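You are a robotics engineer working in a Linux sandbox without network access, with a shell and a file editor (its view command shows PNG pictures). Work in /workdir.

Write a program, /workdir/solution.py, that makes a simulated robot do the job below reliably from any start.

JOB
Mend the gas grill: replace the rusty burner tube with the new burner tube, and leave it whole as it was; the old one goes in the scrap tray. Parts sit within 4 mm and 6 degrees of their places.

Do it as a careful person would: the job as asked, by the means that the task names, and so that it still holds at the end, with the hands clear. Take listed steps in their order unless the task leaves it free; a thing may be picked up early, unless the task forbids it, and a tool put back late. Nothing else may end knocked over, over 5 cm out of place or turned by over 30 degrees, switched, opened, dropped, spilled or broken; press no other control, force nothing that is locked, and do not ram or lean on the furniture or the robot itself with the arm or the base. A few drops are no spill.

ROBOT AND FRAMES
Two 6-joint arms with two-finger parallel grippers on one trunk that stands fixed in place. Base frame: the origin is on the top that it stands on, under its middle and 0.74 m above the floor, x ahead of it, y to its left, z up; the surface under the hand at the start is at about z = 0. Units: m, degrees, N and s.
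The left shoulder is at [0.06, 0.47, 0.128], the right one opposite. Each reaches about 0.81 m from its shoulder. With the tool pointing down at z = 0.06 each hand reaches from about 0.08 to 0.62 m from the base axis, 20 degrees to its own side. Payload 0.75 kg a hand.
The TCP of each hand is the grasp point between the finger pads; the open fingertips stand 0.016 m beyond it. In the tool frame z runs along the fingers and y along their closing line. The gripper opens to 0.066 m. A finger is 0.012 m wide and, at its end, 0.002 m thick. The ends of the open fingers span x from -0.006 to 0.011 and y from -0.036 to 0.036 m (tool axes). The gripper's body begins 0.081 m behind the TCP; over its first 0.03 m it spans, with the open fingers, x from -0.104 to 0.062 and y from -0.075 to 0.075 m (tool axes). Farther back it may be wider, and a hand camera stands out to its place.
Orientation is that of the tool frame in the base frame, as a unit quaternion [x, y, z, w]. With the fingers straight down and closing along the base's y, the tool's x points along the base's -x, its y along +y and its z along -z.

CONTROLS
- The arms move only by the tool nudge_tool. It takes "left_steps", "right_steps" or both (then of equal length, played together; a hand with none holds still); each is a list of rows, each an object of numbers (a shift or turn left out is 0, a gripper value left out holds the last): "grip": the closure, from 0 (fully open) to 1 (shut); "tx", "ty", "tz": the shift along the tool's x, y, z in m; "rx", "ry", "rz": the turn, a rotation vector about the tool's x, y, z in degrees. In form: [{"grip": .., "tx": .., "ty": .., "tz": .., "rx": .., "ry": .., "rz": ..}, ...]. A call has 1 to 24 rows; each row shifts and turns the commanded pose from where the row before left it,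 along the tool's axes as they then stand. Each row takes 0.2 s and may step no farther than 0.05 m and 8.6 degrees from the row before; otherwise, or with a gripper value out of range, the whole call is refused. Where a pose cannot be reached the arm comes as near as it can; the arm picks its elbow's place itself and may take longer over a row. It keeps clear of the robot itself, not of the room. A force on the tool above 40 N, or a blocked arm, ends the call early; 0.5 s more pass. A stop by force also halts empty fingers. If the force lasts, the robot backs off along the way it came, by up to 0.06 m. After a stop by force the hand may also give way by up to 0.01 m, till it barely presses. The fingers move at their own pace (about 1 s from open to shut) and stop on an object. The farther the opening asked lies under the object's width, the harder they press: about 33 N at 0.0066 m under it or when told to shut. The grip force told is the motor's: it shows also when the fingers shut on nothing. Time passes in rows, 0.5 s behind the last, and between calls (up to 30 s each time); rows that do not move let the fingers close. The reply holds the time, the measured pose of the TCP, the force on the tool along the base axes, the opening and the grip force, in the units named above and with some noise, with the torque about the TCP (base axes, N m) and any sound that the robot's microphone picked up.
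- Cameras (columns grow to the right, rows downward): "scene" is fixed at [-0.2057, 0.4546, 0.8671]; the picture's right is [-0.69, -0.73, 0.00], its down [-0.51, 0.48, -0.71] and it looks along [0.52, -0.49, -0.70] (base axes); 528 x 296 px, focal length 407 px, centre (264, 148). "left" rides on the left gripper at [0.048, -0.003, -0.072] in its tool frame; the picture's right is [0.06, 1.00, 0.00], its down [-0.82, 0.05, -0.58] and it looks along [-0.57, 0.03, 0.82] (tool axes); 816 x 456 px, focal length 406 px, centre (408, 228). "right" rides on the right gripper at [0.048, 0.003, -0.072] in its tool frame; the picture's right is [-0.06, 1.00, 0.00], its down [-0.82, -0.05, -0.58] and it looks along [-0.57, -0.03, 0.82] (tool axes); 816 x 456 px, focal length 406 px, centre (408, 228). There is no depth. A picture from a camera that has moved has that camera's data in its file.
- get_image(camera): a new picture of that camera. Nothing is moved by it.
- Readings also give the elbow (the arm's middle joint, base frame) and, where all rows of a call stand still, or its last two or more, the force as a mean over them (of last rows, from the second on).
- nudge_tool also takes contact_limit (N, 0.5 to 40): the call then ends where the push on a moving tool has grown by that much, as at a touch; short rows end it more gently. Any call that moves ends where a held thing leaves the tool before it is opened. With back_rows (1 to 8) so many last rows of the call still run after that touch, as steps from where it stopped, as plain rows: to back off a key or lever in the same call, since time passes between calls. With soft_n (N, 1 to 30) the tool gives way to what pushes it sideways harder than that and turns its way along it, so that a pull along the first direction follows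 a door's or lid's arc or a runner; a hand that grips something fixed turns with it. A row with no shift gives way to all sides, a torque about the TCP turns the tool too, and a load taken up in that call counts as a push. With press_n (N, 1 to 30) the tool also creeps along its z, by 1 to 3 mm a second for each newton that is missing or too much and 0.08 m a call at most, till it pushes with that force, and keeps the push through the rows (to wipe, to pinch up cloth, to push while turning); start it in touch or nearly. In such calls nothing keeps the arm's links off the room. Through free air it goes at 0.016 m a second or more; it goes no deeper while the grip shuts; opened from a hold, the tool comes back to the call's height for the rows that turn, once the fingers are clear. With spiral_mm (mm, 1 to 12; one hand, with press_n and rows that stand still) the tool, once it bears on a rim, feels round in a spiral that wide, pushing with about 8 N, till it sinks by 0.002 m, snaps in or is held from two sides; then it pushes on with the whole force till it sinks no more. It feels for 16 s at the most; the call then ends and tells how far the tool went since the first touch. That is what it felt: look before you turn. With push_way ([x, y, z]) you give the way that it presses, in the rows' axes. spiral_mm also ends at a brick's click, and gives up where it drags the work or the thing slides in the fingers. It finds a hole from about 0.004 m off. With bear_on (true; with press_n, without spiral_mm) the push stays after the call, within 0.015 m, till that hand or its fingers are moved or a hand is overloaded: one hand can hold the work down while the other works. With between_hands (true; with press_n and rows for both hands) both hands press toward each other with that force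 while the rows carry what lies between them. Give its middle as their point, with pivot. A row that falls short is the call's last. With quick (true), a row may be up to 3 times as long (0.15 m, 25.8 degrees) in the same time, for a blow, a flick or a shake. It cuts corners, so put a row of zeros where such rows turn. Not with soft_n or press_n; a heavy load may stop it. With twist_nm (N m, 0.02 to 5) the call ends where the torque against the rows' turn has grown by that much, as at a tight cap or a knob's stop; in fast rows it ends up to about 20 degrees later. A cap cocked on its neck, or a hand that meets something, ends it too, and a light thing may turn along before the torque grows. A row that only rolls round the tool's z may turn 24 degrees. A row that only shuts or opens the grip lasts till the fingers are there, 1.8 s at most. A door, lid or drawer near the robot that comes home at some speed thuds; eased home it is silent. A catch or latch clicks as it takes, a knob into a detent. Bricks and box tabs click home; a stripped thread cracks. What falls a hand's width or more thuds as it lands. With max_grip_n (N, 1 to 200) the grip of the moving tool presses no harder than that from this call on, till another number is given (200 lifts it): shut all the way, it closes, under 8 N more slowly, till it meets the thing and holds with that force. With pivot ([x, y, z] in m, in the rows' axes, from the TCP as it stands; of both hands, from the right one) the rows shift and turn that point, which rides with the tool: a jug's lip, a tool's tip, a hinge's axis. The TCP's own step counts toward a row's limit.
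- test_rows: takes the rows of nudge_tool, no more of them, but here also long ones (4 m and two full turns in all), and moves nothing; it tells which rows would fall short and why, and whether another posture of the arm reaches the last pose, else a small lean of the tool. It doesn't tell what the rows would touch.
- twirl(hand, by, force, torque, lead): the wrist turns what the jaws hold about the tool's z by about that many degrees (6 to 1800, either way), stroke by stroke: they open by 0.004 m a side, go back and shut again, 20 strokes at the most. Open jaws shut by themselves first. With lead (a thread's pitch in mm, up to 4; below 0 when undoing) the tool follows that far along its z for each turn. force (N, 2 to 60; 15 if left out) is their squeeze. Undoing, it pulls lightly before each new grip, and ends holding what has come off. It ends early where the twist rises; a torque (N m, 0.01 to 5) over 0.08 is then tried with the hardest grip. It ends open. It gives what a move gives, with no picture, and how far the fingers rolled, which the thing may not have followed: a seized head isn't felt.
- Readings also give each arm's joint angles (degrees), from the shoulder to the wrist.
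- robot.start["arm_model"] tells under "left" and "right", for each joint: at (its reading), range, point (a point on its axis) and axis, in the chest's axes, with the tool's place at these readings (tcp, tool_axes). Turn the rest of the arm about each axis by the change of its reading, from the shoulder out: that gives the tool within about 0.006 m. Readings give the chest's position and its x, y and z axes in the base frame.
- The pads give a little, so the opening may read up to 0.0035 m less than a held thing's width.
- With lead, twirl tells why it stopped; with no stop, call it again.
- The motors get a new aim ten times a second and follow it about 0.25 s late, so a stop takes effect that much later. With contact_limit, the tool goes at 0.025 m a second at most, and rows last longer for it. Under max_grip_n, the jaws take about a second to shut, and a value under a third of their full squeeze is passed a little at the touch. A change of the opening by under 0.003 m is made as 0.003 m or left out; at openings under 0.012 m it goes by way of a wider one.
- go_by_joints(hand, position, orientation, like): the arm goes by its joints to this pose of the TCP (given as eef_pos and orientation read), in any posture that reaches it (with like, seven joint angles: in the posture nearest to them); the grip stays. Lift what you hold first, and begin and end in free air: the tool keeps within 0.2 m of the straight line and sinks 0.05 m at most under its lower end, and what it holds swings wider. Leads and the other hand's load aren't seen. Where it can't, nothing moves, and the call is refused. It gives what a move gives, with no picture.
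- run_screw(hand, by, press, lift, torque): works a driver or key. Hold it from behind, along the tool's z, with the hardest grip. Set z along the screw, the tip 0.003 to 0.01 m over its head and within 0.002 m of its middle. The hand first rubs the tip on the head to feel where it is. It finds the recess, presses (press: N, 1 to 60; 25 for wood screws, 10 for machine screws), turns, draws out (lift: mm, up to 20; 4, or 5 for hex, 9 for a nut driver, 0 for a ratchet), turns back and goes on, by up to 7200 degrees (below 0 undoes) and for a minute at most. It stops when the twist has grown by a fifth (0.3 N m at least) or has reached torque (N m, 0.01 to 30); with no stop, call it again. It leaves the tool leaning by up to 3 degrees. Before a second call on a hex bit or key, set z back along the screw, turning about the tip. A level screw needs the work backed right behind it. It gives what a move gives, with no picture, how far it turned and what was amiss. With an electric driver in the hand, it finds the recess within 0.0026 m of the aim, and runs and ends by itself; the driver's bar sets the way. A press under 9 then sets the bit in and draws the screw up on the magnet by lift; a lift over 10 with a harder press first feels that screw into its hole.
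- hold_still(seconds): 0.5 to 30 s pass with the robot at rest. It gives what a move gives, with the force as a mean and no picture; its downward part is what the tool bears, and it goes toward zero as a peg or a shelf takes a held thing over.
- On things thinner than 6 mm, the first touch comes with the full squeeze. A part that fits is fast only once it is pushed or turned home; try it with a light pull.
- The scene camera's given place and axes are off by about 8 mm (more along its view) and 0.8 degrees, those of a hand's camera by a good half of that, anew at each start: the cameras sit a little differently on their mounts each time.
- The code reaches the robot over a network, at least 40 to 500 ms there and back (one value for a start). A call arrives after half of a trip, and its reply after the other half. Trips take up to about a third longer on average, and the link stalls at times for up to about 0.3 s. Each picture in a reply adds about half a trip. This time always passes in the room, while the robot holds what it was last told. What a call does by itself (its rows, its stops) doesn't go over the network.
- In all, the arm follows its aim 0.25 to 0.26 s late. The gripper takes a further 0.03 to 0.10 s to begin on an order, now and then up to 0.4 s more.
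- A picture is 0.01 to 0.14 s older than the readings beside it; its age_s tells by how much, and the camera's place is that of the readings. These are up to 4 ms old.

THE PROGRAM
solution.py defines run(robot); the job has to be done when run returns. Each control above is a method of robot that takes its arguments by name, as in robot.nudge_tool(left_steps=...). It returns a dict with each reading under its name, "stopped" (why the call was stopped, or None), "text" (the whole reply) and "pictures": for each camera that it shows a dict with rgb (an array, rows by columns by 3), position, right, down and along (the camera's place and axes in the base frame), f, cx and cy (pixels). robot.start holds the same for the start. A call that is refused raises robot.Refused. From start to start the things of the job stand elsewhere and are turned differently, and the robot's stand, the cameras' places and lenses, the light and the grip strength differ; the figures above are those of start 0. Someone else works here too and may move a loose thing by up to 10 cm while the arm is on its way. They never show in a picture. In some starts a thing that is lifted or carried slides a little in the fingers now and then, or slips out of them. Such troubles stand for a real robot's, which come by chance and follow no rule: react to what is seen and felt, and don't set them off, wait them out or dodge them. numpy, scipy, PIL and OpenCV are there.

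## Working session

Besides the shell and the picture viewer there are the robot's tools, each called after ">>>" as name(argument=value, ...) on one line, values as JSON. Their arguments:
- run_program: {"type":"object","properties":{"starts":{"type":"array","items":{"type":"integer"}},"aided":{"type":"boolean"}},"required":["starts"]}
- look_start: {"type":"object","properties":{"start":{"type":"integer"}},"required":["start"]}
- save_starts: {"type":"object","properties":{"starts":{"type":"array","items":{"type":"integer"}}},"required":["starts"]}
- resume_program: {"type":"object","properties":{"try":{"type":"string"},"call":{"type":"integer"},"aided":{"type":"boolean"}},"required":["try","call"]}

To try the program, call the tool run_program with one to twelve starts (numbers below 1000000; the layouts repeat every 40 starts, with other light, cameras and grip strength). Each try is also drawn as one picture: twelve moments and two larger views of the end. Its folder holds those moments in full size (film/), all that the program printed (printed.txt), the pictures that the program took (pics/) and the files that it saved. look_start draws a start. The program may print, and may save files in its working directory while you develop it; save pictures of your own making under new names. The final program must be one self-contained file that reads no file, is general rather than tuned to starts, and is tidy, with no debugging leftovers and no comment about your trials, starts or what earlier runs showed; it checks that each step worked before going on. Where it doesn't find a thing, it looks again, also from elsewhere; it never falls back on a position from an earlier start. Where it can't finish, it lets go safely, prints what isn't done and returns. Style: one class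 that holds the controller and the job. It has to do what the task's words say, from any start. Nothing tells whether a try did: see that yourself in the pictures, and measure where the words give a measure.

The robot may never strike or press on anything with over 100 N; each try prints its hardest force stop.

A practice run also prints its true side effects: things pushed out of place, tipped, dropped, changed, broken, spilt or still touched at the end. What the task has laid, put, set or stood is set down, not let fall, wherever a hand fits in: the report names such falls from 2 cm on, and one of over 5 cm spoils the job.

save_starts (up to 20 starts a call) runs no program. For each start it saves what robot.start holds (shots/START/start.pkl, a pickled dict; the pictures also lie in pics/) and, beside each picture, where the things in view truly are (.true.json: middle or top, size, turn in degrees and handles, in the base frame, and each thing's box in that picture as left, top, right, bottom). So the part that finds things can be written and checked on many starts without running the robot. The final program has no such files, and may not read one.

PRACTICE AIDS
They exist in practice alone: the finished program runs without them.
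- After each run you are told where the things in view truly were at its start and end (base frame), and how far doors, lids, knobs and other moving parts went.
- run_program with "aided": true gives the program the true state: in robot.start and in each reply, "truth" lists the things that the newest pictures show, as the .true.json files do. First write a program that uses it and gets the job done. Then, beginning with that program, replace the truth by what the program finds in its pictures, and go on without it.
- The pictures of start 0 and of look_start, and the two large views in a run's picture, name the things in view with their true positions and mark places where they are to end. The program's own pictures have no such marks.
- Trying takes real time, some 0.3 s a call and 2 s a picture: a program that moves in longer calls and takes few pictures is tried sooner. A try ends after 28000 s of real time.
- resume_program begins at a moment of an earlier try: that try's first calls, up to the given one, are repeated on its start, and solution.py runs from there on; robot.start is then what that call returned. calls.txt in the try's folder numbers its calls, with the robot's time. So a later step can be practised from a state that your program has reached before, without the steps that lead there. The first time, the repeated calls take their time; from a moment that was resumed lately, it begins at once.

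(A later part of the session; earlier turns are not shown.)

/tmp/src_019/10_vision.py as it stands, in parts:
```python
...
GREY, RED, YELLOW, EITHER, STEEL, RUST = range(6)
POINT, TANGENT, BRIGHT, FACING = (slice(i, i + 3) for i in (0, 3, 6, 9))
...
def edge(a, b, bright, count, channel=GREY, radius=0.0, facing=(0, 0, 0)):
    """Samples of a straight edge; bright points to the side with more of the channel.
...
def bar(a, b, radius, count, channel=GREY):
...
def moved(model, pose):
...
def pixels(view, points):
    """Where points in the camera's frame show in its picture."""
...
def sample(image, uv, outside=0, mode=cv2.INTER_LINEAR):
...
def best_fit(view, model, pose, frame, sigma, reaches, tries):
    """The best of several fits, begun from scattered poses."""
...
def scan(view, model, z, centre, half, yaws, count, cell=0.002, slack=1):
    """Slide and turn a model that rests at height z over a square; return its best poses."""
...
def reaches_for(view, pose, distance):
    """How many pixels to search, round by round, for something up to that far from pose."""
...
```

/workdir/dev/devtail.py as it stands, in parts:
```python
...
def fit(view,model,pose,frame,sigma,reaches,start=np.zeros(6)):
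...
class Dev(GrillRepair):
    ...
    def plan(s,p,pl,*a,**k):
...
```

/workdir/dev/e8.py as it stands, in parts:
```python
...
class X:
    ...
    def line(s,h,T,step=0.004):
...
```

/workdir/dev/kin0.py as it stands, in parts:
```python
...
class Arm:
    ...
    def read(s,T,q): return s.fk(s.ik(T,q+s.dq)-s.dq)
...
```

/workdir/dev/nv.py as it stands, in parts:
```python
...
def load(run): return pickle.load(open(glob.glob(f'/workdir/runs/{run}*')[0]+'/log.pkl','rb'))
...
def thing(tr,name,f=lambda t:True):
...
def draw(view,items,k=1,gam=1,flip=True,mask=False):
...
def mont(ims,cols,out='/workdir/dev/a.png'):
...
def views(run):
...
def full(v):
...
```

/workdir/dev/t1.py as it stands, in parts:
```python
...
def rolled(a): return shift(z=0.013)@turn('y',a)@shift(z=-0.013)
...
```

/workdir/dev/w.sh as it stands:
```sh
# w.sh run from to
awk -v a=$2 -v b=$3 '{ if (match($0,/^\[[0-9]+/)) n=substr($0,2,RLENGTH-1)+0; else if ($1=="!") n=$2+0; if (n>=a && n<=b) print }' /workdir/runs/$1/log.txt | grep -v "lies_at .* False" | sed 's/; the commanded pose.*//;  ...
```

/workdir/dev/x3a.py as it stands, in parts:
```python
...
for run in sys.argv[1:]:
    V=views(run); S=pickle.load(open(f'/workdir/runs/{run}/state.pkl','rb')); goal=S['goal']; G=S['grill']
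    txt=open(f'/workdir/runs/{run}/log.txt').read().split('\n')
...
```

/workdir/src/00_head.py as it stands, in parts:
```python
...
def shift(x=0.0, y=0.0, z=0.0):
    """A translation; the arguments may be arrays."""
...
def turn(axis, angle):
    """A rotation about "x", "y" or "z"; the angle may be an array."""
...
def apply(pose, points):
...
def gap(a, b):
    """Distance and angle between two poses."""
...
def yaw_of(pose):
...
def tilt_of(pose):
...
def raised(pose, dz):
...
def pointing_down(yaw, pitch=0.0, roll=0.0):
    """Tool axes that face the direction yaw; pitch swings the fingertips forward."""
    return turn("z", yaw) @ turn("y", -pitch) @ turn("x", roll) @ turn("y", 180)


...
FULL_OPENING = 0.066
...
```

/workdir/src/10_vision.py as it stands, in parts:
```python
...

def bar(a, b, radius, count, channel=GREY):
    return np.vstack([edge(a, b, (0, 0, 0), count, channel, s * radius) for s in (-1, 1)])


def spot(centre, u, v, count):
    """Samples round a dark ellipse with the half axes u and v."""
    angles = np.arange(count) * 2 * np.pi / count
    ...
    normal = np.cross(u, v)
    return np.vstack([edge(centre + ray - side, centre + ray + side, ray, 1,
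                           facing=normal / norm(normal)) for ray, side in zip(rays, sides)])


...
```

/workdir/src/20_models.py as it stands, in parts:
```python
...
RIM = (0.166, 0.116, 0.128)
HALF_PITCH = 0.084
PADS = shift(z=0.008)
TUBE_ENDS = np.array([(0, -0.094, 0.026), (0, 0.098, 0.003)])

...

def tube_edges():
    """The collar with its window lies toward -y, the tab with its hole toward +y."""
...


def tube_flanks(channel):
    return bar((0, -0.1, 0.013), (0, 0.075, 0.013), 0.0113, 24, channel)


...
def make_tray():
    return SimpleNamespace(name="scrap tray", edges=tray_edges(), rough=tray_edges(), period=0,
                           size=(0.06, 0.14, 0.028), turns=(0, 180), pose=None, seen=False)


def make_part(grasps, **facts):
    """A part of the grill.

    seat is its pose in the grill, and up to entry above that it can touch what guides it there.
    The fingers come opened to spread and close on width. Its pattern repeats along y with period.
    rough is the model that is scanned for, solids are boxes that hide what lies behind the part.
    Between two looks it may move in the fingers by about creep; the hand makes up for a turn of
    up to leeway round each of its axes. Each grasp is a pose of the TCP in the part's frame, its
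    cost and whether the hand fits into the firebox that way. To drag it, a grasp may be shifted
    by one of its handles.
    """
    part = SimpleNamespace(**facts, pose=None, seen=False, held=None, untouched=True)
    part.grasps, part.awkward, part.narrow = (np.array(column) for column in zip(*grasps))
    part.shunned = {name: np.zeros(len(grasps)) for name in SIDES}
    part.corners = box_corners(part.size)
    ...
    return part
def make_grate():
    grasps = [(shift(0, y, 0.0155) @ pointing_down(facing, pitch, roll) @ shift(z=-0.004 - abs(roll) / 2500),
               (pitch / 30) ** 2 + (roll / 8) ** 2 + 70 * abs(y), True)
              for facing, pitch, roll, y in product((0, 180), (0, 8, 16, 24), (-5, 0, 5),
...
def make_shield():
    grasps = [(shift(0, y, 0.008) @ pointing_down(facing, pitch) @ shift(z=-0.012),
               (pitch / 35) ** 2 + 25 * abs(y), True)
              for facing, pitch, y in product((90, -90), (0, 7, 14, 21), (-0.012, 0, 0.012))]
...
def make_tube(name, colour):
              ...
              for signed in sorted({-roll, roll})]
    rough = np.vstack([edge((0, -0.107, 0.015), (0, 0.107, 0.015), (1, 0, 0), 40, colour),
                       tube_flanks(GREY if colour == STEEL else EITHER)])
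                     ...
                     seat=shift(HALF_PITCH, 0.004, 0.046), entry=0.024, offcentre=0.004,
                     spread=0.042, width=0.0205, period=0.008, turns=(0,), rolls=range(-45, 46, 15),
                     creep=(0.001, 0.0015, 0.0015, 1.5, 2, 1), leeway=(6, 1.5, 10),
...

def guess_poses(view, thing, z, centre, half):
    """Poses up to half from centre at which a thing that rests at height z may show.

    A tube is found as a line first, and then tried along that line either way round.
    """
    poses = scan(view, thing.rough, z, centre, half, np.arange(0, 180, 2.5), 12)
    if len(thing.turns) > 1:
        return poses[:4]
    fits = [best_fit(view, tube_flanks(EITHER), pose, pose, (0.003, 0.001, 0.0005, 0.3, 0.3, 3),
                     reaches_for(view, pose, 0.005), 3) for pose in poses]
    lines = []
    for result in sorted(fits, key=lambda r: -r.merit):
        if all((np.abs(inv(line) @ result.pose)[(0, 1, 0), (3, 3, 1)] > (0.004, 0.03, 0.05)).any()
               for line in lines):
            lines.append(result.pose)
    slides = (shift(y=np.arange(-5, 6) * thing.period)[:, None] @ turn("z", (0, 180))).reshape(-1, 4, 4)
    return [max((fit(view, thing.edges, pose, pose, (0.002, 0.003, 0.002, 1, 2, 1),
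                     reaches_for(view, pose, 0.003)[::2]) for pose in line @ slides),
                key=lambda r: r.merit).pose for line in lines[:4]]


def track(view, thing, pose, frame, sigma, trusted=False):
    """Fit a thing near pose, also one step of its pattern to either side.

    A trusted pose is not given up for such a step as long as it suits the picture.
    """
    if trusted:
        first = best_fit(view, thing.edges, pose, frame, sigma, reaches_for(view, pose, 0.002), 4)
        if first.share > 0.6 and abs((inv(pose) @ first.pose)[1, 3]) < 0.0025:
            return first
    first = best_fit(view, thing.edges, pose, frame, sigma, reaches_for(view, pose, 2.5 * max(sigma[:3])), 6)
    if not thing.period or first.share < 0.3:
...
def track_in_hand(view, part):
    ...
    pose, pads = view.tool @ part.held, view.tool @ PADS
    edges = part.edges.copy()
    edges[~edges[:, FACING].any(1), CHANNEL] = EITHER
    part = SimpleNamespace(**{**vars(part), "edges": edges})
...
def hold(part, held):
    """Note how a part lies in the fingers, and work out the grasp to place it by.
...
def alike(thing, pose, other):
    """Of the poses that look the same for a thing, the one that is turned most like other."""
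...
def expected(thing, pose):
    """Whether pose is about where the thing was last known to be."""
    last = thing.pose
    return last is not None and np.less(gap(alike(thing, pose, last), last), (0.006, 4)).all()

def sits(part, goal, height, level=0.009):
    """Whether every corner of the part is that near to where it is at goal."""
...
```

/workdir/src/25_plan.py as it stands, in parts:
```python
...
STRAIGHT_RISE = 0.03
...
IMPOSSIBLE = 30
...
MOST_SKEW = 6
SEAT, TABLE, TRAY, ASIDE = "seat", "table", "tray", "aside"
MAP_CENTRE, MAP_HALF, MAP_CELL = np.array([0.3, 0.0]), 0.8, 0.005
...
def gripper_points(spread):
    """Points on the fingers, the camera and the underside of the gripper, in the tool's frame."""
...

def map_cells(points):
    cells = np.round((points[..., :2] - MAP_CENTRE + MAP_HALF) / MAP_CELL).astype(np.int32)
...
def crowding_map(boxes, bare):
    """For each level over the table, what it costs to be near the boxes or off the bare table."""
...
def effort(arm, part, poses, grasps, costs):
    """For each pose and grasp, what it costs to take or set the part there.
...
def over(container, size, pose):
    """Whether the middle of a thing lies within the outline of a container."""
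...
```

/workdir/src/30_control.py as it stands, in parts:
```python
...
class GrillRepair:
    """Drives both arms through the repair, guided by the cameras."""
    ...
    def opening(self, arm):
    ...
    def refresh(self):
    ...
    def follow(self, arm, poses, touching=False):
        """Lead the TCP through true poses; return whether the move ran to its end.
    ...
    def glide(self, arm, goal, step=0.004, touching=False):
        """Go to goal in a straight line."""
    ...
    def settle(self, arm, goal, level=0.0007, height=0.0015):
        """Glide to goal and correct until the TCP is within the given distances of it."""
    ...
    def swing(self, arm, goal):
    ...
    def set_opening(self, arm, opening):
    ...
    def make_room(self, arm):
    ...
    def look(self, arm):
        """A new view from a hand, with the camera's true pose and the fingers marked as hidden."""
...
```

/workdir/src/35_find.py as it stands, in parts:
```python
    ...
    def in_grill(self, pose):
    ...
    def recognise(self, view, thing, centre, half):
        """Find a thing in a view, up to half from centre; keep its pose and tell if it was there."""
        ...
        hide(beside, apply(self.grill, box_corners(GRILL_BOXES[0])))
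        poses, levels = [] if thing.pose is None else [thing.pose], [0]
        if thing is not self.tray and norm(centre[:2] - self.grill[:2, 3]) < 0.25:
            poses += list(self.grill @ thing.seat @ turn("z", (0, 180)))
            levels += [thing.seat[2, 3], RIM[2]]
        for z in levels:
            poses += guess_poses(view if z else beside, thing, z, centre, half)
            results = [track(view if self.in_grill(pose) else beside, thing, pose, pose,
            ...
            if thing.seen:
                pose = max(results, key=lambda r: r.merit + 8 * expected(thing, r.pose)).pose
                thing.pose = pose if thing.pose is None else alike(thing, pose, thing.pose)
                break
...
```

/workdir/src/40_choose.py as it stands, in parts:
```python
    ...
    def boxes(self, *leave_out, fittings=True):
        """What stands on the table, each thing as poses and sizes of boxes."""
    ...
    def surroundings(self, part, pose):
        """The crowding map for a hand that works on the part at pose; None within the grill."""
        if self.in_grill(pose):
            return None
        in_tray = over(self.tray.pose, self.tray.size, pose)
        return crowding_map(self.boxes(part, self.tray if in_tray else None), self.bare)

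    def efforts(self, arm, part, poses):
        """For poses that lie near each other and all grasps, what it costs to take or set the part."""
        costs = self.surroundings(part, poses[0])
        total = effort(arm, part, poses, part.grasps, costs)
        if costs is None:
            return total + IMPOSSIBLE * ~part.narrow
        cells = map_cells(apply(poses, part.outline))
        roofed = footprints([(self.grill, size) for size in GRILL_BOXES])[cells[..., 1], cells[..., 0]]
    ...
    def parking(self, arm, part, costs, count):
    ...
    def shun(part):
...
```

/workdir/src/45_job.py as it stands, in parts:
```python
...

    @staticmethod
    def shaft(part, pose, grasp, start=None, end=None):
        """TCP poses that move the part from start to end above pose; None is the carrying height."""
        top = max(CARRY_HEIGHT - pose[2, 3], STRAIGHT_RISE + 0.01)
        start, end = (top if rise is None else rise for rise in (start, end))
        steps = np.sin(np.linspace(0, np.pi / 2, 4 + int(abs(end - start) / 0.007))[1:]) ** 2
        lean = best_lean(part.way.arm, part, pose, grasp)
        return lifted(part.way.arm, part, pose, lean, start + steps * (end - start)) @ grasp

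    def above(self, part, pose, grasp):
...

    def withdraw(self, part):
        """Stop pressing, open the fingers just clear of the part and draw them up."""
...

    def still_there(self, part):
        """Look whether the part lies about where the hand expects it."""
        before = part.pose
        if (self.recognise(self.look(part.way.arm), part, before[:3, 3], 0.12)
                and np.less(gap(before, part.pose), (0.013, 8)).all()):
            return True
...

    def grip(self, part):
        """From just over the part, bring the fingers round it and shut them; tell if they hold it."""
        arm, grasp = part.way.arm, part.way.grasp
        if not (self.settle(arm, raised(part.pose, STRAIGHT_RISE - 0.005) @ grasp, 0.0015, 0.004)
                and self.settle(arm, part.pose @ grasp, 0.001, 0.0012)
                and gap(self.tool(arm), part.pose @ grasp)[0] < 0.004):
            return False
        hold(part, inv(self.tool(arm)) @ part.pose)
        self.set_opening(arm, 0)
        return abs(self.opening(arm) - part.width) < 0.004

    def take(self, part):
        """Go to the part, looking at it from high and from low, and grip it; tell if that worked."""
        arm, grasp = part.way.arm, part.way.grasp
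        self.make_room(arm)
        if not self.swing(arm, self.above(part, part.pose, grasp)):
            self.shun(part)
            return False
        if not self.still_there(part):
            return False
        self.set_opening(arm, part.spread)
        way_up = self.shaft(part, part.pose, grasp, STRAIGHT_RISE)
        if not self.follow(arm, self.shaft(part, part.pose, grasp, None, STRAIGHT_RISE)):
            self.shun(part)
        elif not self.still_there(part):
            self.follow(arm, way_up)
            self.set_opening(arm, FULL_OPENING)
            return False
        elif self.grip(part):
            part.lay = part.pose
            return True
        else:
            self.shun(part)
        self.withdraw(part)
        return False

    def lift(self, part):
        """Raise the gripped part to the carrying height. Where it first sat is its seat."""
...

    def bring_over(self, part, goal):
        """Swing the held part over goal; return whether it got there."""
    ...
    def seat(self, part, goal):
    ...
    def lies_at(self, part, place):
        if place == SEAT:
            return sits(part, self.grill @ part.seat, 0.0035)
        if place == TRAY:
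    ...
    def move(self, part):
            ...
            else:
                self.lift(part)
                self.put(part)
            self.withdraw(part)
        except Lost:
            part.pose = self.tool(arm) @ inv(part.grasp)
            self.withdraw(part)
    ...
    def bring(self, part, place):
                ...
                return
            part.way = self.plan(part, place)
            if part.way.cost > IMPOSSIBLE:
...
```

View /workdir/dev/a.png

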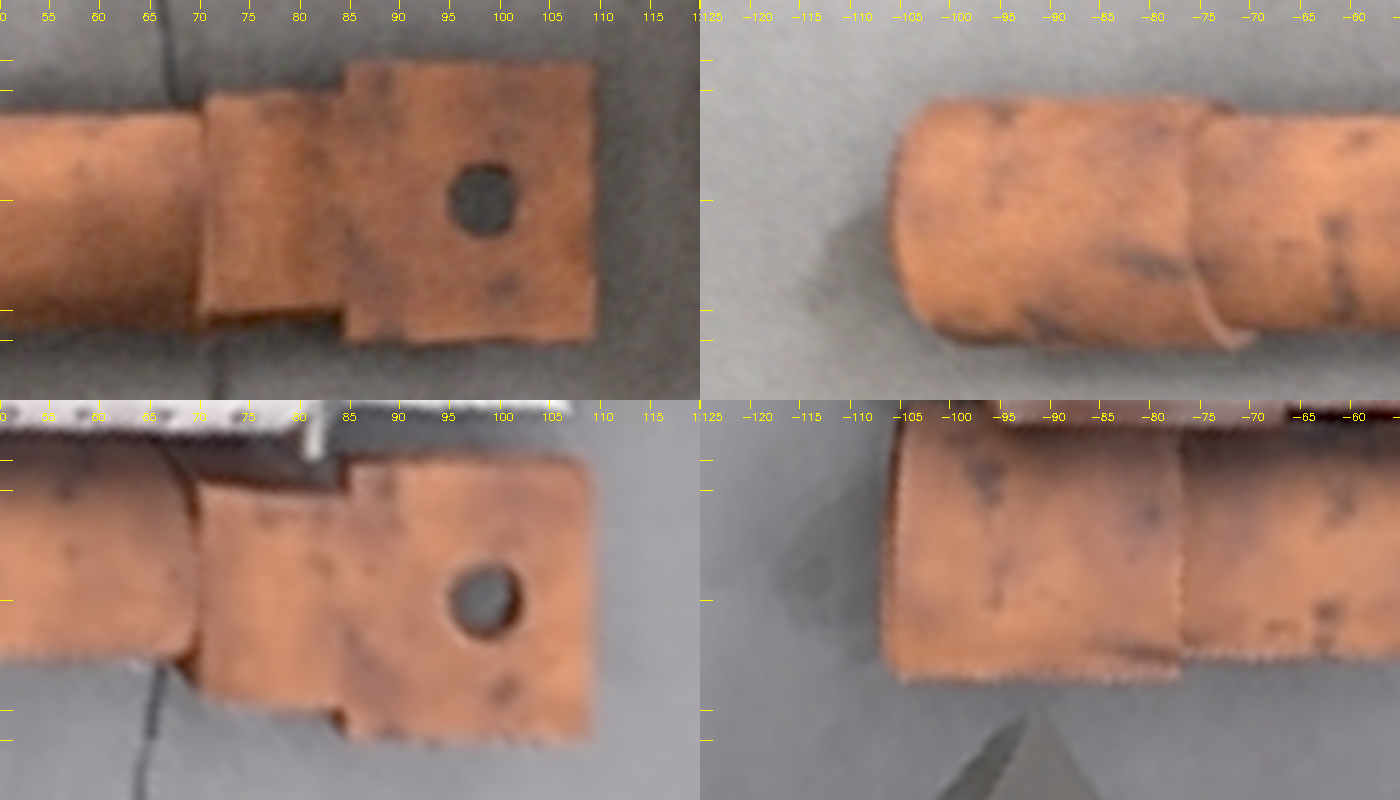

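```bash
cd /workdir/dev; cat > t2.py <<'E'
from nv import *
run='027_start124'; V=views(run); G=pickle.load(open(f'/workdir/runs/{run}/state.pkl','rb'))['grill']
ims=[]
for i in (34,37):
    v=full(V[i]); cell=0.0003
    x,z=np.meshgrid(np.arange(-0.02,0.18,cell),np.arange(0.14,-0.01,-cell))
    uv=pixels(v,apply(inv(v.pose)@G,np.dstack([x,0*x+0.115,z])))
    im=(255*(sample(v.rgb,uv)/255.)**0.45).astype(np.uint8).copy()
    for k in range(0,14):
        r=int((0.14-k*0.01)/cell); cv2.line(im,(0,r),(10,r),(255,255,0),1); cv2.putText(im,str(k*10),(12,r+4),0,0.35,(255,255,0),1)
    for k in range(-1,18):
        c=int((k*0.01+0.02)/cell); cv2.line(im,(c,0),(c,8),(255,255,0),1); cv2.putText(im,str(k*10),(c-8,20),0,0.35,(255,255,0),1)
    ims.append(im)
mont(ims,2)
def pd(yaw,pitch,roll): return turn("z", yaw)@turn("x", roll)@turn("y",-pitch)@turn("y",180)
narrow = [(0, 0), (0, 4), (0, 8), (7, 0), (7, 5), (14, 0), (14, 3), (18, 0)]
wide = [(0, 16), (7, 11), (7, 16), (15, 8), (15, 16), (28, 0), (28, 7), (28, 16)]
for dz in (0,-0.008,-0.025):
  print(dz)
  for p,r in narrow+wide:
    g=shift(0,0.004,0.046+dz)@shift(0,0,0.013)@pd(90,p,r)@shift(z=-(r/320)**2)@inv(PADS)
    P=apply(g,gripper_points(0.042))
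    c=np.maximum(P[:,2]-0.128,np.minimum(0.08-abs(P[:,0]),0.114-abs(P[:,1])))
    print((p,r),'%.1f'%(c.min()*1e3),end='; ')
  print()
E
python t2.py
```

```text
0
(0, 0) 16.0; (0, 4) 10.7; (0, 8) 5.4; (7, 0) 7.8; (7, 5) 1.2; (14, 0) 5.0; (14, 3) 1.6; (18, 0) 5.0; (0, 16) -5.6; (7, 11) -6.8; (7, 16) -13.5; (15, 8) -3.5; (15, 16) -11.0; (28, 0) 5.0; (28, 7) -3.4; (28, 16) -12.7; 
-0.008
(0, 0) 8.0; (0, 4) 2.7; (0, 8) -2.6; (7, 0) 5.0; (7, 5) -1.4; (14, 0) 5.0; (14, 3) 0.8; (18, 0) 5.0; (0, 16) -13.6; (7, 11) -8.5; (7, 16) -14.8; (15, 8) -5.6; (15, 16) -15.0; (28, 0) 5.0; (28, 7) -3.4; (28, 16) -12.7; 
-0.025
(0, 0) 5.0; (0, 4) -0.8; (0, 8) -6.2; (7, 0) 5.0; (7, 5) -3.2; (14, 0) 5.0; (14, 3) 0.1; (18, 0) 5.0; (0, 16) -16.2; (7, 11) -11.9; (7, 16) -19.0; (15, 8) -7.6; (15, 16) -19.0; (28, 0) 5.0; (28, 7) -4.9; (28, 16) -17.8; 
```

View /workdir/dev/a.png

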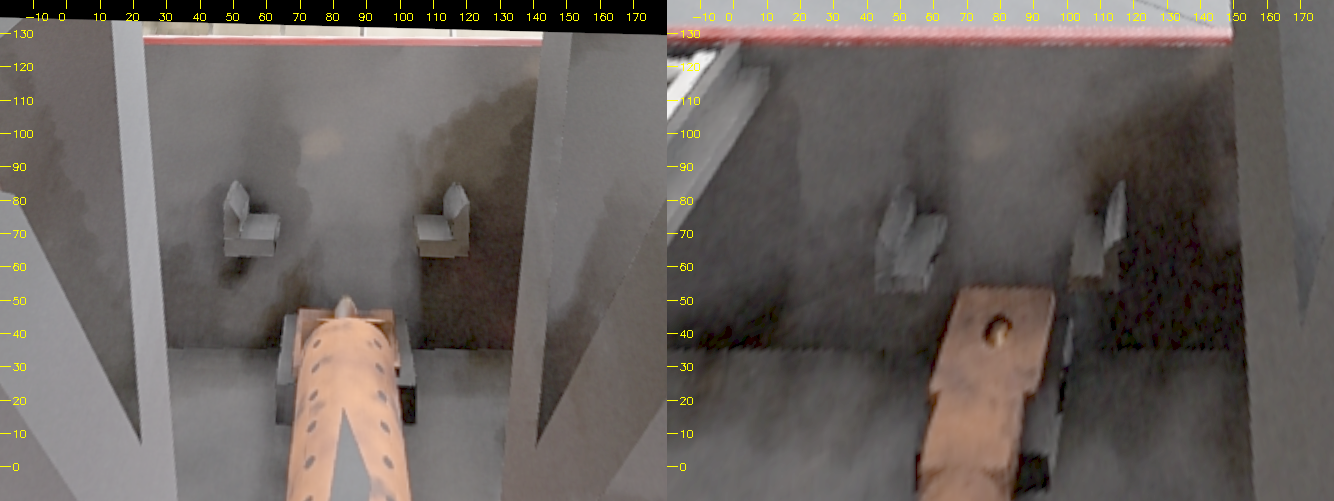

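```bash
cd /workdir; bash dev/w.sh 019_start53 140 180 170 | grep -v "settle\|touch miss"; echo; bash dev/w.sh 019_start62 136 190 170 | grep -v "settle\|touch miss"; echo; bash dev/w.sh 020_start104 251 260 170;  bash dev/w.sh 027_start126 170 178 170; sed -n '142,147p' runs/027_start124/calls.txt | cut -c1-300
```

```text
[140 v35] in hand 0.87/156 op 0.0208 slide [ 0.3 -0.4 0. -0.2 -1.2 0. ] skew 0.0 at [-0.3 -5.9 97.1 -0.3 -0.9 0.1] F [ 0.9 -0.9 -2.4] TRUE err [-0.4 6.8 0.7] yaw 0 tilt 1
[144 v36] in hand 0.80/143 op 0.0208 slide [ 1.7 0.4 -0.1 0.4 -8. 0.1] skew 8.0 at (0.196 -0.066 0.146 yaw 150 tilt 7.3) F [-3.3 5.5 -3.1] TRUE err [0.5 4.8 2.4] yaw 0 ti
[147 v37] in hand 0.90/153 op 0.0208 slide [ 0.4 -0.4 0.2 -0.2 -1.1 0.2] skew 9.1 at (0.188 -0.068 0.015 yaw 150 tilt 9.2) F [ 0.5 0.6 -0.9] TRUE err [0.2 4.8 2.2] yaw 1 
[154 v38] recognise rusty tube True 0.93/119 (0.192 -0.070 0.003 yaw 151 tilt 0.4) [ 3.6 -0.8 0. -1. -0.5 0.5] TRUE err [1. 4.8 3.2] yaw 1 tilt 0
[154 v38] PLAN rusty tube tray -> tray right 0.2 (-90 p7 r0 y0) (0.361 -0.375 0.003 yaw 91 tilt 0.6)
[160 v39] recognise rusty tube True 0.97/138 (0.193 -0.069 -0.000 yaw 150 tilt 0.3) [ 0.1 -1.2 -3.3 0.1 0.2 -0.3] TRUE err [ 1.5 6. -0.1] yaw 0 tilt 0
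[167 v40] grip True 0.95/166 op 0.0208
[168 v41] in hand 0.93/161 op 0.0208 slide [-0.2 0.1 0.6 -0.1 0. -0.1] skew 0.0 at (0.195 -0.070 -0.001 yaw 150 tilt 0.1) F [-0.2 0.3 3.9] TRUE err [ 2.5 5.8 -0.6] yaw 0 
 ! 170 nudge_tool stopped in row 11 (right hand): the held thing left the tool
[175 v42] recognise rusty tube True 0.98/133 (0.190 -0.070 -0.000 yaw 147 tilt 0.5) [ 4. 2.3 0.3 -0.3 0.2 -3.6] TRUE err [ 1.8 5.8 -0.3] yaw 1 tilt 0
[175 v42] PLAN rusty tube tray -> tray right 0.4 (-90 p7 r0 y0) (0.361 -0.375 0.003 yaw 91 tilt 0.6)
[178 v43] recognise rusty tube True 0.97/132 (0.190 -0.070 -0.000 yaw 147 tilt 0.5) [ 0.2 0. 0. -0. 0.1 0. ] TRUE err [ 1.5 5.9 -0.3] yaw 1 tilt 0

[138 v32] grip True 0.88/163 op 0.0208
[139 v33] in hand 0.78/146 op 0.0208 slide [ 1.1 0.4 -0.7 0.3 0.2 -0.1] skew 0.0 at [ 1.3 -0.8 0.1 -0.1 0.7 -0.4] F [ 0.2 -0.5 -0.1] TRUE err [-7.3 -1.5 1.1] yaw 0 tilt 0
[142 v34] in hand 0.69/37 0.51/16 op 0.0208 slide [ -9.8 -4.9 6.3 -28.4 48. -10. ] skew 51.8 at [-13. -10.1 102.2 -28.9 47.9 -10.1] F [ 1.1 0.5 -1.9] TRUE err [-6.9 -0.9 
[147 v35] in hand 0.60/33 op 0.0208 slide [-0.2 -0.5 0.2 0.1 0.2 0. ] skew 52.0 at (0.329 -0.424 0.194 yaw -102 tilt 52.1) F [ 0.8 0.3 -1.5] TRUE err [-9.7 -1.8 12.4] yaw
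[147 v35] tray_stays False 0.60/33 0.00/0 0.00
[147 v35] PLAN rusty tube table -> table right 5.0 (+90 p18 r0 y0) (0.450 -0.280 0.000 yaw 60 tilt 0.0)
[151 v36] in hand 0.63/33 op 0.0208 slide [-0.2 -0.3 0.1 0.1 0.4 0. ] skew 52.2 at (0.455 -0.291 0.187 yaw 48 tilt 53.0) F [-3. -0.5 -1.9] TRUE err [-4.9 -2. 12.9] yaw -1
[154 v37] in hand 0.62/32 op 0.0205 slide [-0.1 -0.1 0.1 0.1 0.3 0. ] skew 52.5 at (0.451 -0.290 0.063 yaw 47 tilt 52.6) F [ 0.5 0.1 -0.2] TRUE err [-5.1 -1.2 13.2] yaw -
[161 v38] recognise rusty tube True 0.85/87 (0.448 -0.276 0.002 yaw 66 tilt 1.6) [ 0.4 4.1 -9.3 -0.4 2.5 6.1] TRUE err [-8.4 -0.9 2.4] yaw -1 tilt 0
[165 v39] recognise scrap tray True 0.96/65 (0.338 -0.435 0.004 yaw 90 tilt 0.3) [ 0. 2.5 1.1 -0.1 -1.3 -0. ] TRUE err [-11.8 0.3 3.6] yaw -0 tilt 0
[165 v39] PLAN rusty tube tray -> tray right 2.0 (-90 p0 r0 y0) (0.338 -0.435 0.008 yaw 90 tilt 0.3)
[169 v40] recognise rusty tube True 0.94/162 (0.448 -0.275 0.002 yaw 67 tilt 0.9) [ 0.9 0.2 -0.7 1.2 -1.8 0.5] TRUE err [-8.1 -0.6 1.7] yaw -0 tilt 0
[176 v41] grip True 0.96/188 op 0.0208
[177 v42] in hand 0.94/175 op 0.0208 slide [ 0.5 -0.5 0.6 -0.1 0. 0.3] skew 0.0 at (0.449 -0.276 0.000 yaw 66 tilt 0.4) F [0.6 0.1 4.6] TRUE err [-6.7 -1.3 0.3] yaw -1 ti
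 ! 179 nudge_tool stopped in row 13 (right hand): the held thing left the tool
[184 v43] recognise rusty tube True 0.95/152 (0.442 -0.272 0.002 yaw 66 tilt 0.7) [ 1.1 8.9 1.3 0.4 0.2 -0.3] TRUE err [-7.3 -0.7 1.7] yaw 0 tilt 0
[184 v43] PLAN rusty tube tray -> tray right 1.5 (-90 p0 r0 y0) (0.338 -0.435 0.008 yaw 90 tilt 0.3)
[187 v44] recognise rusty tube True 0.95/165 (0.441 -0.272 0.002 yaw 66 tilt 0.9) [ 0. 0.4 0.5 0.2 -0. 0. ] TRUE err [-7.6 -0.6 2.2] yaw 0 tilt 0

[251 v59] in hand 0.94/172 op 0.0209 slide [-0.4 -1.3 -0.1 0.6 -0. 0.2] skew 0.0 at (0.228 -0.056 0.003 yaw -30 tilt 0.3) F [ 0.7 -0.7 2.7] TRUE err [-4.9 0.7 3. ] yaw -1
 ! 253 nudge_tool stopped in row 22 (left hand): the held thing left the tool
[254 v59] touch miss [ 0.2 0.2 -2.1] F [ 1.1 -3.6 0.1]
[258 v60] recognise new tube True 0.99/86 (0.232 -0.044 0.002 yaw -21 tilt 1.0) [-3.2 12.8 -1.2 -0.6 0.4 8.5] TRUE err [-4.1 -0.5 1.8] yaw -0 tilt 0
[258 v60] PLAN new tube seat -> seat left 1.8 (-90 p0 r8 y0) (0.463 0.135 0.046 yaw -57 tilt 0.1)
[170 v41] in hand 0.94/148 op 0.0209 slide [-0.2 -0.2 -0. 0.4 0.2 -0.2] skew 0.0 at (0.415 -0.292 0.001 yaw 88 tilt 0.3) F [2.8 1.4 0.5] TRUE err [ 4.6 -0.9 1.1] yaw 0 ti
 ! 172 nudge_tool stopped in row 8 (right hand): the held thing left the tool
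[173 v41] touch miss(grill axes) [0.3 0.4 0.4] [ 0. 0. -0.1] F [ 0.1 0.5 -0.1]
[177 v42] recognise new tube True 0.98/151 (0.413 -0.287 0.000 yaw 87 tilt 0.3) [ 4.7 1.5 -0.7 -0.4 -0.2 -1. ] TRUE err [5.2 0.9 0.5] yaw 0 tilt 0
[177 v42] PLAN new tube seat -> seat right 3.1 (-90 p0 r0 y0) (0.263 -0.066 0.045 yaw -115 tilt 0.2)
142 276.9 s get_image
143 278.2 s hold_still
144 281.3 s nudge_tool
145 282.6 s nudge_tool
146 284.0 s nudge_tool
147 286.5 s nudge_tool
```

```bash
cd /workdir; python - <<'E'
import re
def sub(f,a,b,n=1):
    s=open(f).read(); assert s.count(a)==n,(f,a,s.count(a)); open(f,'w').write(s.replace(a,b))
H,V,M,P,C,F,CH,J=['src/'+x+'.py' for x in '00_head 10_vision 20_models 25_plan 30_control 35_find 40_choose 45_job'.split()]
sub(H,'turn("z", yaw) @ turn("y", -pitch) @ turn("x", roll) @ turn("y", 180)','turn("z", yaw) @ turn("x", roll) @ turn("y", 180 - pitch)')
sub(V,'''def bar(a, b, radius, count, channel=GREY):
    return np.vstack([edge(a, b, (0, 0, 0), count, channel, s * radius) for s in (-1, 1)])


def spot(centre, u, v, count):
    """Samples round a dark ellipse with the half axes u and v."""''','''def bar(a, b, radius, count, channel=GREY, facing=(0, 0, 0)):
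    return np.vstack([edge(a, b, (0, 0, 0), count, channel, s * radius, facing) for s in (-1, 1)])


def spot(centre, u, v, count, channel=GREY):
    """Samples round a dark ellipse with the half axes u and v."""''')
sub(V,'''centre + ray + side, ray, 1,
''','''centre + ray + side, ray, 1, channel,
''')
s=open(M).read()
a=s.index('def tube_edges():'); b=s.index('def tube_flanks')
s=s[:a]+'''def rolled(angle):
    """A turn of a tube round its own axis."""
    return shift(z=0.013) @ turn("y", angle) @ shift(z=-0.013)


def tube_edges():
    """The collar with its window lies toward -y, the wedge and the tab with its hole toward +y."""
    top, under = (0, 0, 5), (0, 0, -3)
    rows = [bar((0, -0.076, 0.013), (0, 0.06, 0.013), 0.01106, 24, EITHER),
            bar((0, -0.07, 0.013), (0, 0.064, 0.013), 0.01106, 14, EITHER, under),
            bar((0, -0.106, 0.013), (0, -0.082, 0.013), 0.013, 5, EITHER),
            edge((-0.011, 0.0693, 0.0238), (0.011, 0.0693, 0.0238), (0, 1, 0), 20, EITHER, facing=top),
            edge((-0.011, 0.07, 0.002), (0.011, 0.07, 0.002), (0, 1, 0), 8, EITHER, facing=under),
            edge((-0.014, 0.1095, 0.0025), (0.014, 0.1095, 0.0025), (0, 1, 0), 8, EITHER,
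                 facing=(0, 0.21, 0.98)),
            edge((-0.014, 0.1095, 0), (0.014, 0.1095, 0), (0, 1, 0), 12, EITHER, facing=under),
            spot(np.array([0, 0.0983, 0]), (0, 0.0035, 0), (0.0035, 0, 0), 10, EITHER),
            spot(np.array([0, 0.0983, 0.0025]), (0.0035, 0, 0), (0, 0.0035, 0), 10)]
    rows[-1][:, FACING] = 0, 0.37, 0.93
    ports = np.vstack([spot(np.array([0, k * 0.008, 0.0241]), (0.00104, 0, 0), (0, 0.00104, 0),
                            8 if abs(k) == 8 else 4) for k in range(-8, 9)])
    ports[:, FACING] *= 1.6
    for y, angle in product((-0.1085, -0.0785), range(75, 286, 15)):
        rows.append(moved(edge((-0.001, y, 0.026), (0.001, y, 0.026), (0, 1, 0), 1, EITHER,
                               facing=(0, 0, 1.2)), rolled(angle)))
    for s in (-1, 1):
        inward, side = (-s, 0, 0), (0.6 * s, 0, 0)
        rows += [moved(ports, rolled(s * 38)),
                 edge((s * 0.0038, -0.1017, 0.0258), (s * 0.0038, -0.0863, 0.0258), (s, 0, 0), 6, facing=top),
                 edge((-0.0038, s * 0.0077 - 0.094, 0.0258), (0.0038, s * 0.0077 - 0.094, 0.0258),
                      (0, s, 0), 6, facing=top),
                 edge((s * 0.0141, 0.088, 0.0025), (s * 0.0141, 0.1095, 0.0025), inward, 6, EITHER),
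                 edge((s * 0.0141, 0.085, 0), (s * 0.0141, 0.1095, 0), inward, 8, EITHER, facing=under),
                 edge((s * 0.011, 0.07, 0.002), (s * 0.011, 0.085, 0), inward, 4, EITHER, facing=under),
                 edge((s * 0.011, 0.07, 0.002), (s * 0.011, 0.07, 0.0238), (0, 1, 0), 8, EITHER, facing=side),
                 edge((s * 0.011, 0.07, 0.0238), (s * 0.011, 0.088, 0.0025), (0, 1, 0), 10, EITHER,
                      facing=side)]
    return np.vstack(rows)


'''+s[b:]
open(M,'w').write(s)
sub(M,'''size=(0.06, 0.14, 0.028), turns=(0, 180), pose=None, seen=False)''','''size=(0.06, 0.14, 0.028), turns=(0, 180), pose=None, roll=0, seen=False)''')
s=open(M).read()
a=s.index('def make_part('); b=s.index('    part.shunned')
s=s[:a]+'''def make_part(grasps, **facts):
    """A part of the grill.

    seat is its pose in the grill, and up to entry above that it can touch what guides it there.
    The fingers come opened to spread and close on width. Its pattern repeats along y with period.
    rough is the model that is scanned for, solids are boxes that hide what lies behind the part.
    Between two looks it may move in the fingers by about creep; the hand makes up for a turn of
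    up to leeway round each of its axes. Each grasp is a pose of the TCP in the part's frame and
    its cost. To drag the part, a grasp may be shifted by one of its handles. A tube that does not
    lie upright keeps a level pose, and roll is how far it is turned from that.
    """
    part = SimpleNamespace(**facts, pose=None, roll=0, seen=False, held=None, untouched=True)
    part.grasps, part.awkward = (np.array(column) for column in zip(*grasps))
'''+s[b:]
open(M,'w').write(s)
sub(M,'70 * abs(y), True)','70 * abs(y))'); sub(M,'25 * abs(y), True)','25 * abs(y))')
s=open(M).read()
a=s.index('    narrow = [(0, 0)'); b=s.index('    rough = np.vstack([edge((0, -0.107')
s=s[:a]+'''    leans = [(0, 0), (0, 4), (0, 8), (0, 16), (0, 24), (7, 0), (7, 5), (7, 11), (7, 16), (7, 24),
             (14, 0), (14, 3), (15, 8), (15, 16), (18, 0), (28, 0), (28, 7), (28, 16)]
    grasps = [(shift(0, y, 0.013) @ pointing_down(facing, pitch, signed) @ shift(z=-(roll / 480) ** 2)
               @ inv(PADS), (pitch / 35) ** 2 + (roll / 12) ** 2 + 60 * abs(y))
              for (pitch, roll), facing, y in product(leans, (90, -90), (-0.008, 0, 0.008))
              for signed in sorted({-roll, roll})]
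'''+s[b:]
a=s.index('def guess_poses('); b=s.index('def track(view')
s=s[:a]+'''def guess_poses(view, thing, z, centre, half):
    """Poses up to half from centre at which a thing that rests at about height z may show.

    A tube is found as a line first, which off the table may slope. It is then tried along that
    line, either way round and on each of its sides.
    """
    poses = scan(view, thing.rough, z, centre, half, np.arange(0, 180, 2.5), 12)
    if len(thing.turns) > 1:
        return poses[:4]
    sigma = (0.003, 0.001, 0.006, 3.5, 0.3, 3) if z else (0.003, 0.001, 0.0005, 0.3, 0.3, 3)
    fits = [best_fit(view, tube_flanks(EITHER), pose, pose, sigma, reaches_for(view, pose, 0.005), 3)
            for pose in poses]
    lines = []
    for result in sorted(fits, key=lambda r: -r.merit):
        if all((np.abs(inv(line) @ result.pose)[(0, 1, 0), (3, 3, 1)] > (0.004, 0.03, 0.05)).any()
               for line in lines):
            lines.append(result.pose)
    ways = np.array([shift(y=k * thing.period) @ turn("z", yaw) @ rolled(roll)
                     for k, yaw, roll in product(range(-5, 6), (0, 180), RESTING_ROLLS)])
    return [max((fit(view, thing.edges, pose, pose @ shift(z=0.013), (0.002, 0.003, 0.002, 1, 2, 1),
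                     reaches_for(view, pose, 0.003)[::2]) for pose in line @ ways),
                key=lambda r: r.merit).pose for line in lines[:4]]


def levelled(pose):
    """For the true pose of a thing, the pose to handle it by and its roll."""
    roll = np.degrees(np.arctan2(-pose[2, 0], pose[2, 2]))
    return (pose, 0) if abs(roll) < 45 else (pose @ rolled(-roll), roll)


'''+s[b:]
open(M,'w').write(s)
sub(M,'spread=0.042','spread=0.03')
sub(M,'TUBE_ENDS =','RESTING_ROLLS = (0, 98, -98, 180)\nTUBE_ENDS =')
sub(M,'''    edges = part.edges.copy()
''','''    edges = moved(part.edges, rolled(part.roll))
''')
sub(M,'''    last = thing.pose
    return last is not None and np.less(gap(alike(thing, pose, last), last), (0.006, 4)).all()''','''    last = None if thing.pose is None else thing.pose @ rolled(thing.roll)
    return last is not None and np.less(gap(alike(thing, pose, last), last), (0.006, 4)).all()''')
sub(F,'''        poses, levels = [] if thing.pose is None else [thing.pose], [0]
''','''        poses, levels = [] if thing.pose is None else [thing.pose @ rolled(thing.roll)], [0, 0.015]
''')
sub(F,'''            levels += [thing.seat[2, 3], RIM[2]]
''','''            levels[1:1] = thing.seat[2, 3], RIM[2]
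''')
sub(F,'guess_poses(view if z else beside','guess_poses(view if z > 0.03 else beside')
sub(F,'''                pose = max(results, key=lambda r: r.merit + 8 * expected(thing, r.pose)).pose
''','''                best = max(results, key=lambda r: r.merit + 8 * expected(thing, r.pose))
                pose, thing.roll = levelled(best.pose)
''')
sub(P,'''SEAT, TABLE, TRAY, ASIDE = "seat", "table", "tray", "aside"''','''RIGHTING_TURN = 66
SEAT, TABLE, TRAY, ASIDE, UPRIGHT = "seat", "table", "tray", "aside", "upright"''')
sub(P,'''def map_cells(points):''','''def slanted(tool, poses):
    """The poses over a tool, shifted so that near it fingers that lean sideways follow their faces."""
    x, y, z = tool[:3, 1]
    aside = np.interp(poses[..., 2, 3] - tool[2, 3], (0, 0.03, 0.09), (0, 0.03, 0)) * z / (z * z - 1)
    return shift(aside * x, aside * y) @ poses


def cramping(grill, tools, spread):
    """What it costs for the hand to come near the walls of the open half of the grill."""
    points = gripper_points(spread)
    tools = inv(grill @ shift(HALF_PITCH)) @ tools
    x, y, z = np.moveaxis(apply(tools, points[points[:, 2] < -0.03]), -1, 0)
    room = np.maximum(z - RIM[2], np.minimum(0.08 - np.abs(x), 0.114 - np.abs(y))).min(-1)
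    camera_low = np.abs(tools[..., 2, 0]) > 0.44
    return np.interp(room, (-0.003, 0, 0.002), (IMPOSSIBLE, 1, 0)) + IMPOSSIBLE * camera_low


def righting(part):
    """The turn that takes a tube past its next edge toward lying upright."""
    return -np.sign(part.roll) * RIGHTING_TURN


def map_cells(points):''')
sub(CH,'''        """The crowding map for a hand that works on the part at pose; None within the grill."""
        if self.in_grill(pose):
            return None
        in_tray = over(self.tray.pose, self.tray.size, pose)
        return crowding_map(self.boxes(part, self.tray if in_tray else None), self.bare)
''','''        """The crowding map for a hand that works on the part at pose; None within the grill.

        Low things are light, so at need a fingertip may nudge them aside.
        """
        if self.in_grill(pose):
            return None
        in_tray = over(self.tray.pose, self.tray.size, pose)
        costs = crowding_map(self.boxes(part, self.tray if in_tray else None), self.bare)
        costs[0] = np.minimum(costs[0], np.maximum(costs[1], 7))
        return costs
''')
sub(CH,'''            return total + IMPOSSIBLE * ~part.narrow
''','''            return total + cramping(self.grill, poses[:, None] @ part.grasps, part.spread)
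''')
sub(CH,'''        if place == SEAT:
            poses = (self.grill''','''        if place == UPRIGHT:
            poses, extra = self.parking(arm, part, costs, 3000)
            poses, grasps = raised(poses, 0.003), rolled(righting(part)) @ part.grasps
            lowest = apply(grasps, gripper_points(part.spread)[2:10])[..., 2].min(-1)
            return poses, effort(arm, part, poses, grasps, costs) + extra[:, None] + IMPOSSIBLE * (lowest < 0.018)
        if place == SEAT:
            poses = (self.grill''')
s=open(J).read()
a=s.index('    def withdraw('); b=s.index('    def still_there')
s=s[:a]+'''    def approach(self, part, grasp, start=None, end=None):
        """The shaft over a part that lies still, for open fingers."""
        return slanted(part.pose @ grasp, self.shaft(part, part.pose, grasp, start, end))

    def withdraw(self, part):
        """Stop pressing, open the fingers just clear of the part and draw them up."""
        arm = part.way.arm
        self.refresh()
        self.glide(arm, self.tool(arm), touching=True)
        self.set_opening(arm, part.spread)
        part.held = None
        self.follow(arm, self.approach(part, inv(part.pose) @ self.tool(arm), 0))
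        self.set_opening(arm, FULL_OPENING)

'''+s[b:]
a=s.index('    def grip('); b=s.index('    def lift(')
s=s[:a]+'''    def grip(self, part):
        """From just over the part, bring the fingers round it and shut them; tell if they hold it."""
        arm, tool = part.way.arm, part.pose @ part.way.grasp
        if not (self.settle(arm, slanted(tool, raised(tool, STRAIGHT_RISE - 0.005)), 0.0015, 0.004)
                and self.settle(arm, tool, 0.001, 0.0012) and gap(self.tool(arm), tool)[0] < 0.004):
            return False
        hold(part, inv(self.tool(arm)) @ part.pose)
        part.lay = part.pose
        self.set_opening(arm, 0)
        return abs(self.opening(arm) - part.width) < 0.004

    def take(self, part):
        """Go to the part, looking at it from high and from low, and grip it; tell if that worked."""
        arm, grasp = part.way.arm, part.way.grasp
        self.make_room(arm)
        if not self.swing(arm, self.above(part, part.pose, grasp)):
            self.shun(part)
            return False
        if not self.still_there(part):
            return False
        self.set_opening(arm, part.spread)
        way_up = self.approach(part, grasp, STRAIGHT_RISE)
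        arrived = self.follow(arm, self.approach(part, grasp, None, STRAIGHT_RISE))
        if arrived and not self.still_there(part):
            self.follow(arm, way_up)
            self.set_opening(arm, FULL_OPENING)
            return False
        if arrived and self.grip(part):
            return True
        self.shun(part)
        self.withdraw(part)
        return False

'''+s[b:]
open(J,'w').write(s)
sub(J,'''        before = part.pose
        if (self.recognise(self.look(part.way.arm), part, before[:3, 3], 0.12)
                and np.less(gap(before, part.pose), (0.013, 8)).all()):''','''        before, roll = part.pose, part.roll
        if (self.recognise(self.look(part.way.arm), part, before[:3, 3], 0.12)
                and np.less(gap(before @ rolled(roll), part.pose @ rolled(part.roll)), (0.013, 8)).all()):''')
sub(J,'''    def bring_over(self, part, goal):''','''    @staticmethod
    def turn_over(part):
        """From here on, handle the held tube as it is to be set down: rolled toward upright."""
        angle = righting(part)
        part.roll += angle
        part.way.grasp = rolled(angle) @ part.way.grasp
        hold(part, part.held @ rolled(-angle))

    def bring_over(self, part, goal):''')
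sub(J,'''                self.lift(part)
                self.put(part)
''','''                self.lift(part)
                if part.way.place == UPRIGHT:
                    self.turn_over(part)
                self.put(part)
''')
sub(J,'return sits(part, self.grill @ part.seat, 0.0035)','return not part.roll and sits(part, self.grill @ part.seat, 0.0035)')
sub(J,'part.way = self.plan(part, place)','part.way = self.plan(part, UPRIGHT if place == SEAT and part.roll else place)')
E
cd dev; cat > t3.py <<'E'
# re-run recognise on logged views: t3.py thing run:idx,idx ...   (prior = none | p for truth-near prior)
from nv import *
def job(run):
    S=pickle.load(open(f'/workdir/runs/{run}/state.pkl','rb')); j=GrillRepair.__new__(GrillRepair)
    j.grill=S['grill']; j.tray=make_tray(); j.tray.pose=S['tray']; j.grate,j.shield=make_grate(),make_shield(); j.old,j.new=make_tube('rusty tube',RUST),make_tube('new tube',STEEL); return j
NM={'old':'rusty burner tube','new':'burner tube'}
if __name__=='__main__':
  ims=[]
  for a in sys.argv[2:]:
    run,idx=a.split(':'); V=views(run)
    for i in map(int,idx.split(',')):
        j=job(run); th=getattr(j,sys.argv[1]); v=full(V[i]); t0=time.time()
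        ts=[t for t in v.truth or [] if t['name']==NM[sys.argv[1]] and 'centre' in t and not (inv(j.grill)@np.r_[t['centre'],1])[0]<-0.03*(t['centre'][2]>0.04)-9*(t['centre'][2]<=0.04)]
        c=np.array(ts[0]['centre']) if ts else (v.tool@shift(-0.13,0,0.29))[:3,3]
        ok=j.recognise(v,th,c+(0.02,-0.02,0),0.15); t0=time.time()-t0
        if ok:
            T=th.pose@rolled(th.roll); r=fit(v,th.edges,T,T,(.001,)*3+(.5,)*3,(2,))
            print(run,i,'%.1fs'%t0,'roll %.0f'%th.roll,'share %.2f/%.0f'%(r.share,r.hits),'err',((T@[0,0,0.013,1])[:3]-c)*1e3,'tilt %.1f'%tilt_of(T),[(t['tilt'],t['yaw']) for t in ts if 'tilt' in t],'yaw %.0f'%yaw_of(th.pose))
        else: print(run,i,'%.1fs'%t0,'none',len(ts))
        ims.append(draw(v,[(th.edges,T,(0,255,0))] if ok else [],0.6,0.8))
  mont(ims,3)
E
python t3.py old 027_start124:33,34,36,37,38,39 027_start129:35,36,37 027_start127:82,83,84,85,80,79
```

```text
027_start124 33 3.7s roll 0 share 0.90/137 err [-6.19  3.72  1.85] tilt 0.5 [(0, -67.0)] yaw -66
027_start124 34 1.5s roll 0 share 0.93/174 err [-5.28  3.63  1.06] tilt 0.5 [(0, -67.0)] yaw -66
027_start124 36 7.9s roll -179 share 0.92/89 err [-9.63  1.58  1.46] tilt 176.4 [(175, 113.0)] yaw -67
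027_start124 37 7.7s roll -178 share 0.89/153 err [-6.62  2.15  2.75] tilt 174.2 [(175, 113.0)] yaw -66
027_start124 38 7.7s roll -179 share 0.89/152 err [-5.83  2.86  1.09] tilt 174.8 [(175, 113.0)] yaw -66
027_start124 39 7.1s roll -180 share 0.88/150 err [-9.71  0.94  3.51] tilt 176.0 [(175, 113.0)] yaw -67
027_start129 35 2.8s roll -179 share 0.95/77 err [ 1.78 -0.43  0.14] tilt 177.7 [(179, 82.0)] yaw -98
027_start129 36 2.6s roll -178 share 0.88/151 err [ 1.42 -0.43  1.27] tilt 177.4 [(179, 82.0)] yaw -98
027_start129 37 3.0s roll -178 share 0.88/150 err [ 1.4   2.48 -1.47] tilt 177.9 [(179, 82.0)] yaw -98
027_start127 82 7.7s none 1
027_start127 83 3.7s roll 179 share 0.94/162 err [-5.57  0.27 -1.91] tilt 178.7 [(179, 99.0)] yaw -81
027_start127 84 3.7s roll -180 share 0.93/70 err [-6.28  1.02  1.6 ] tilt 179.6 [(179, 99.0)] yaw -81
027_start127 85 3.9s roll 180 share 0.92/86 err [-5.23  0.84  2.01] tilt 178.7 [(179, 99.0)] yaw -81
027_start127 80 5.2s roll 0 share 0.89/154 err [-4.55  1.04 -0.76] tilt 0.3 [(0, -91.0)] yaw -90
027_start127 79 4.6s roll 0 share 0.95/68 err [-4.51  1.1  -0.92] tilt 0.2 [(0, -91.0)] yaw -90
```

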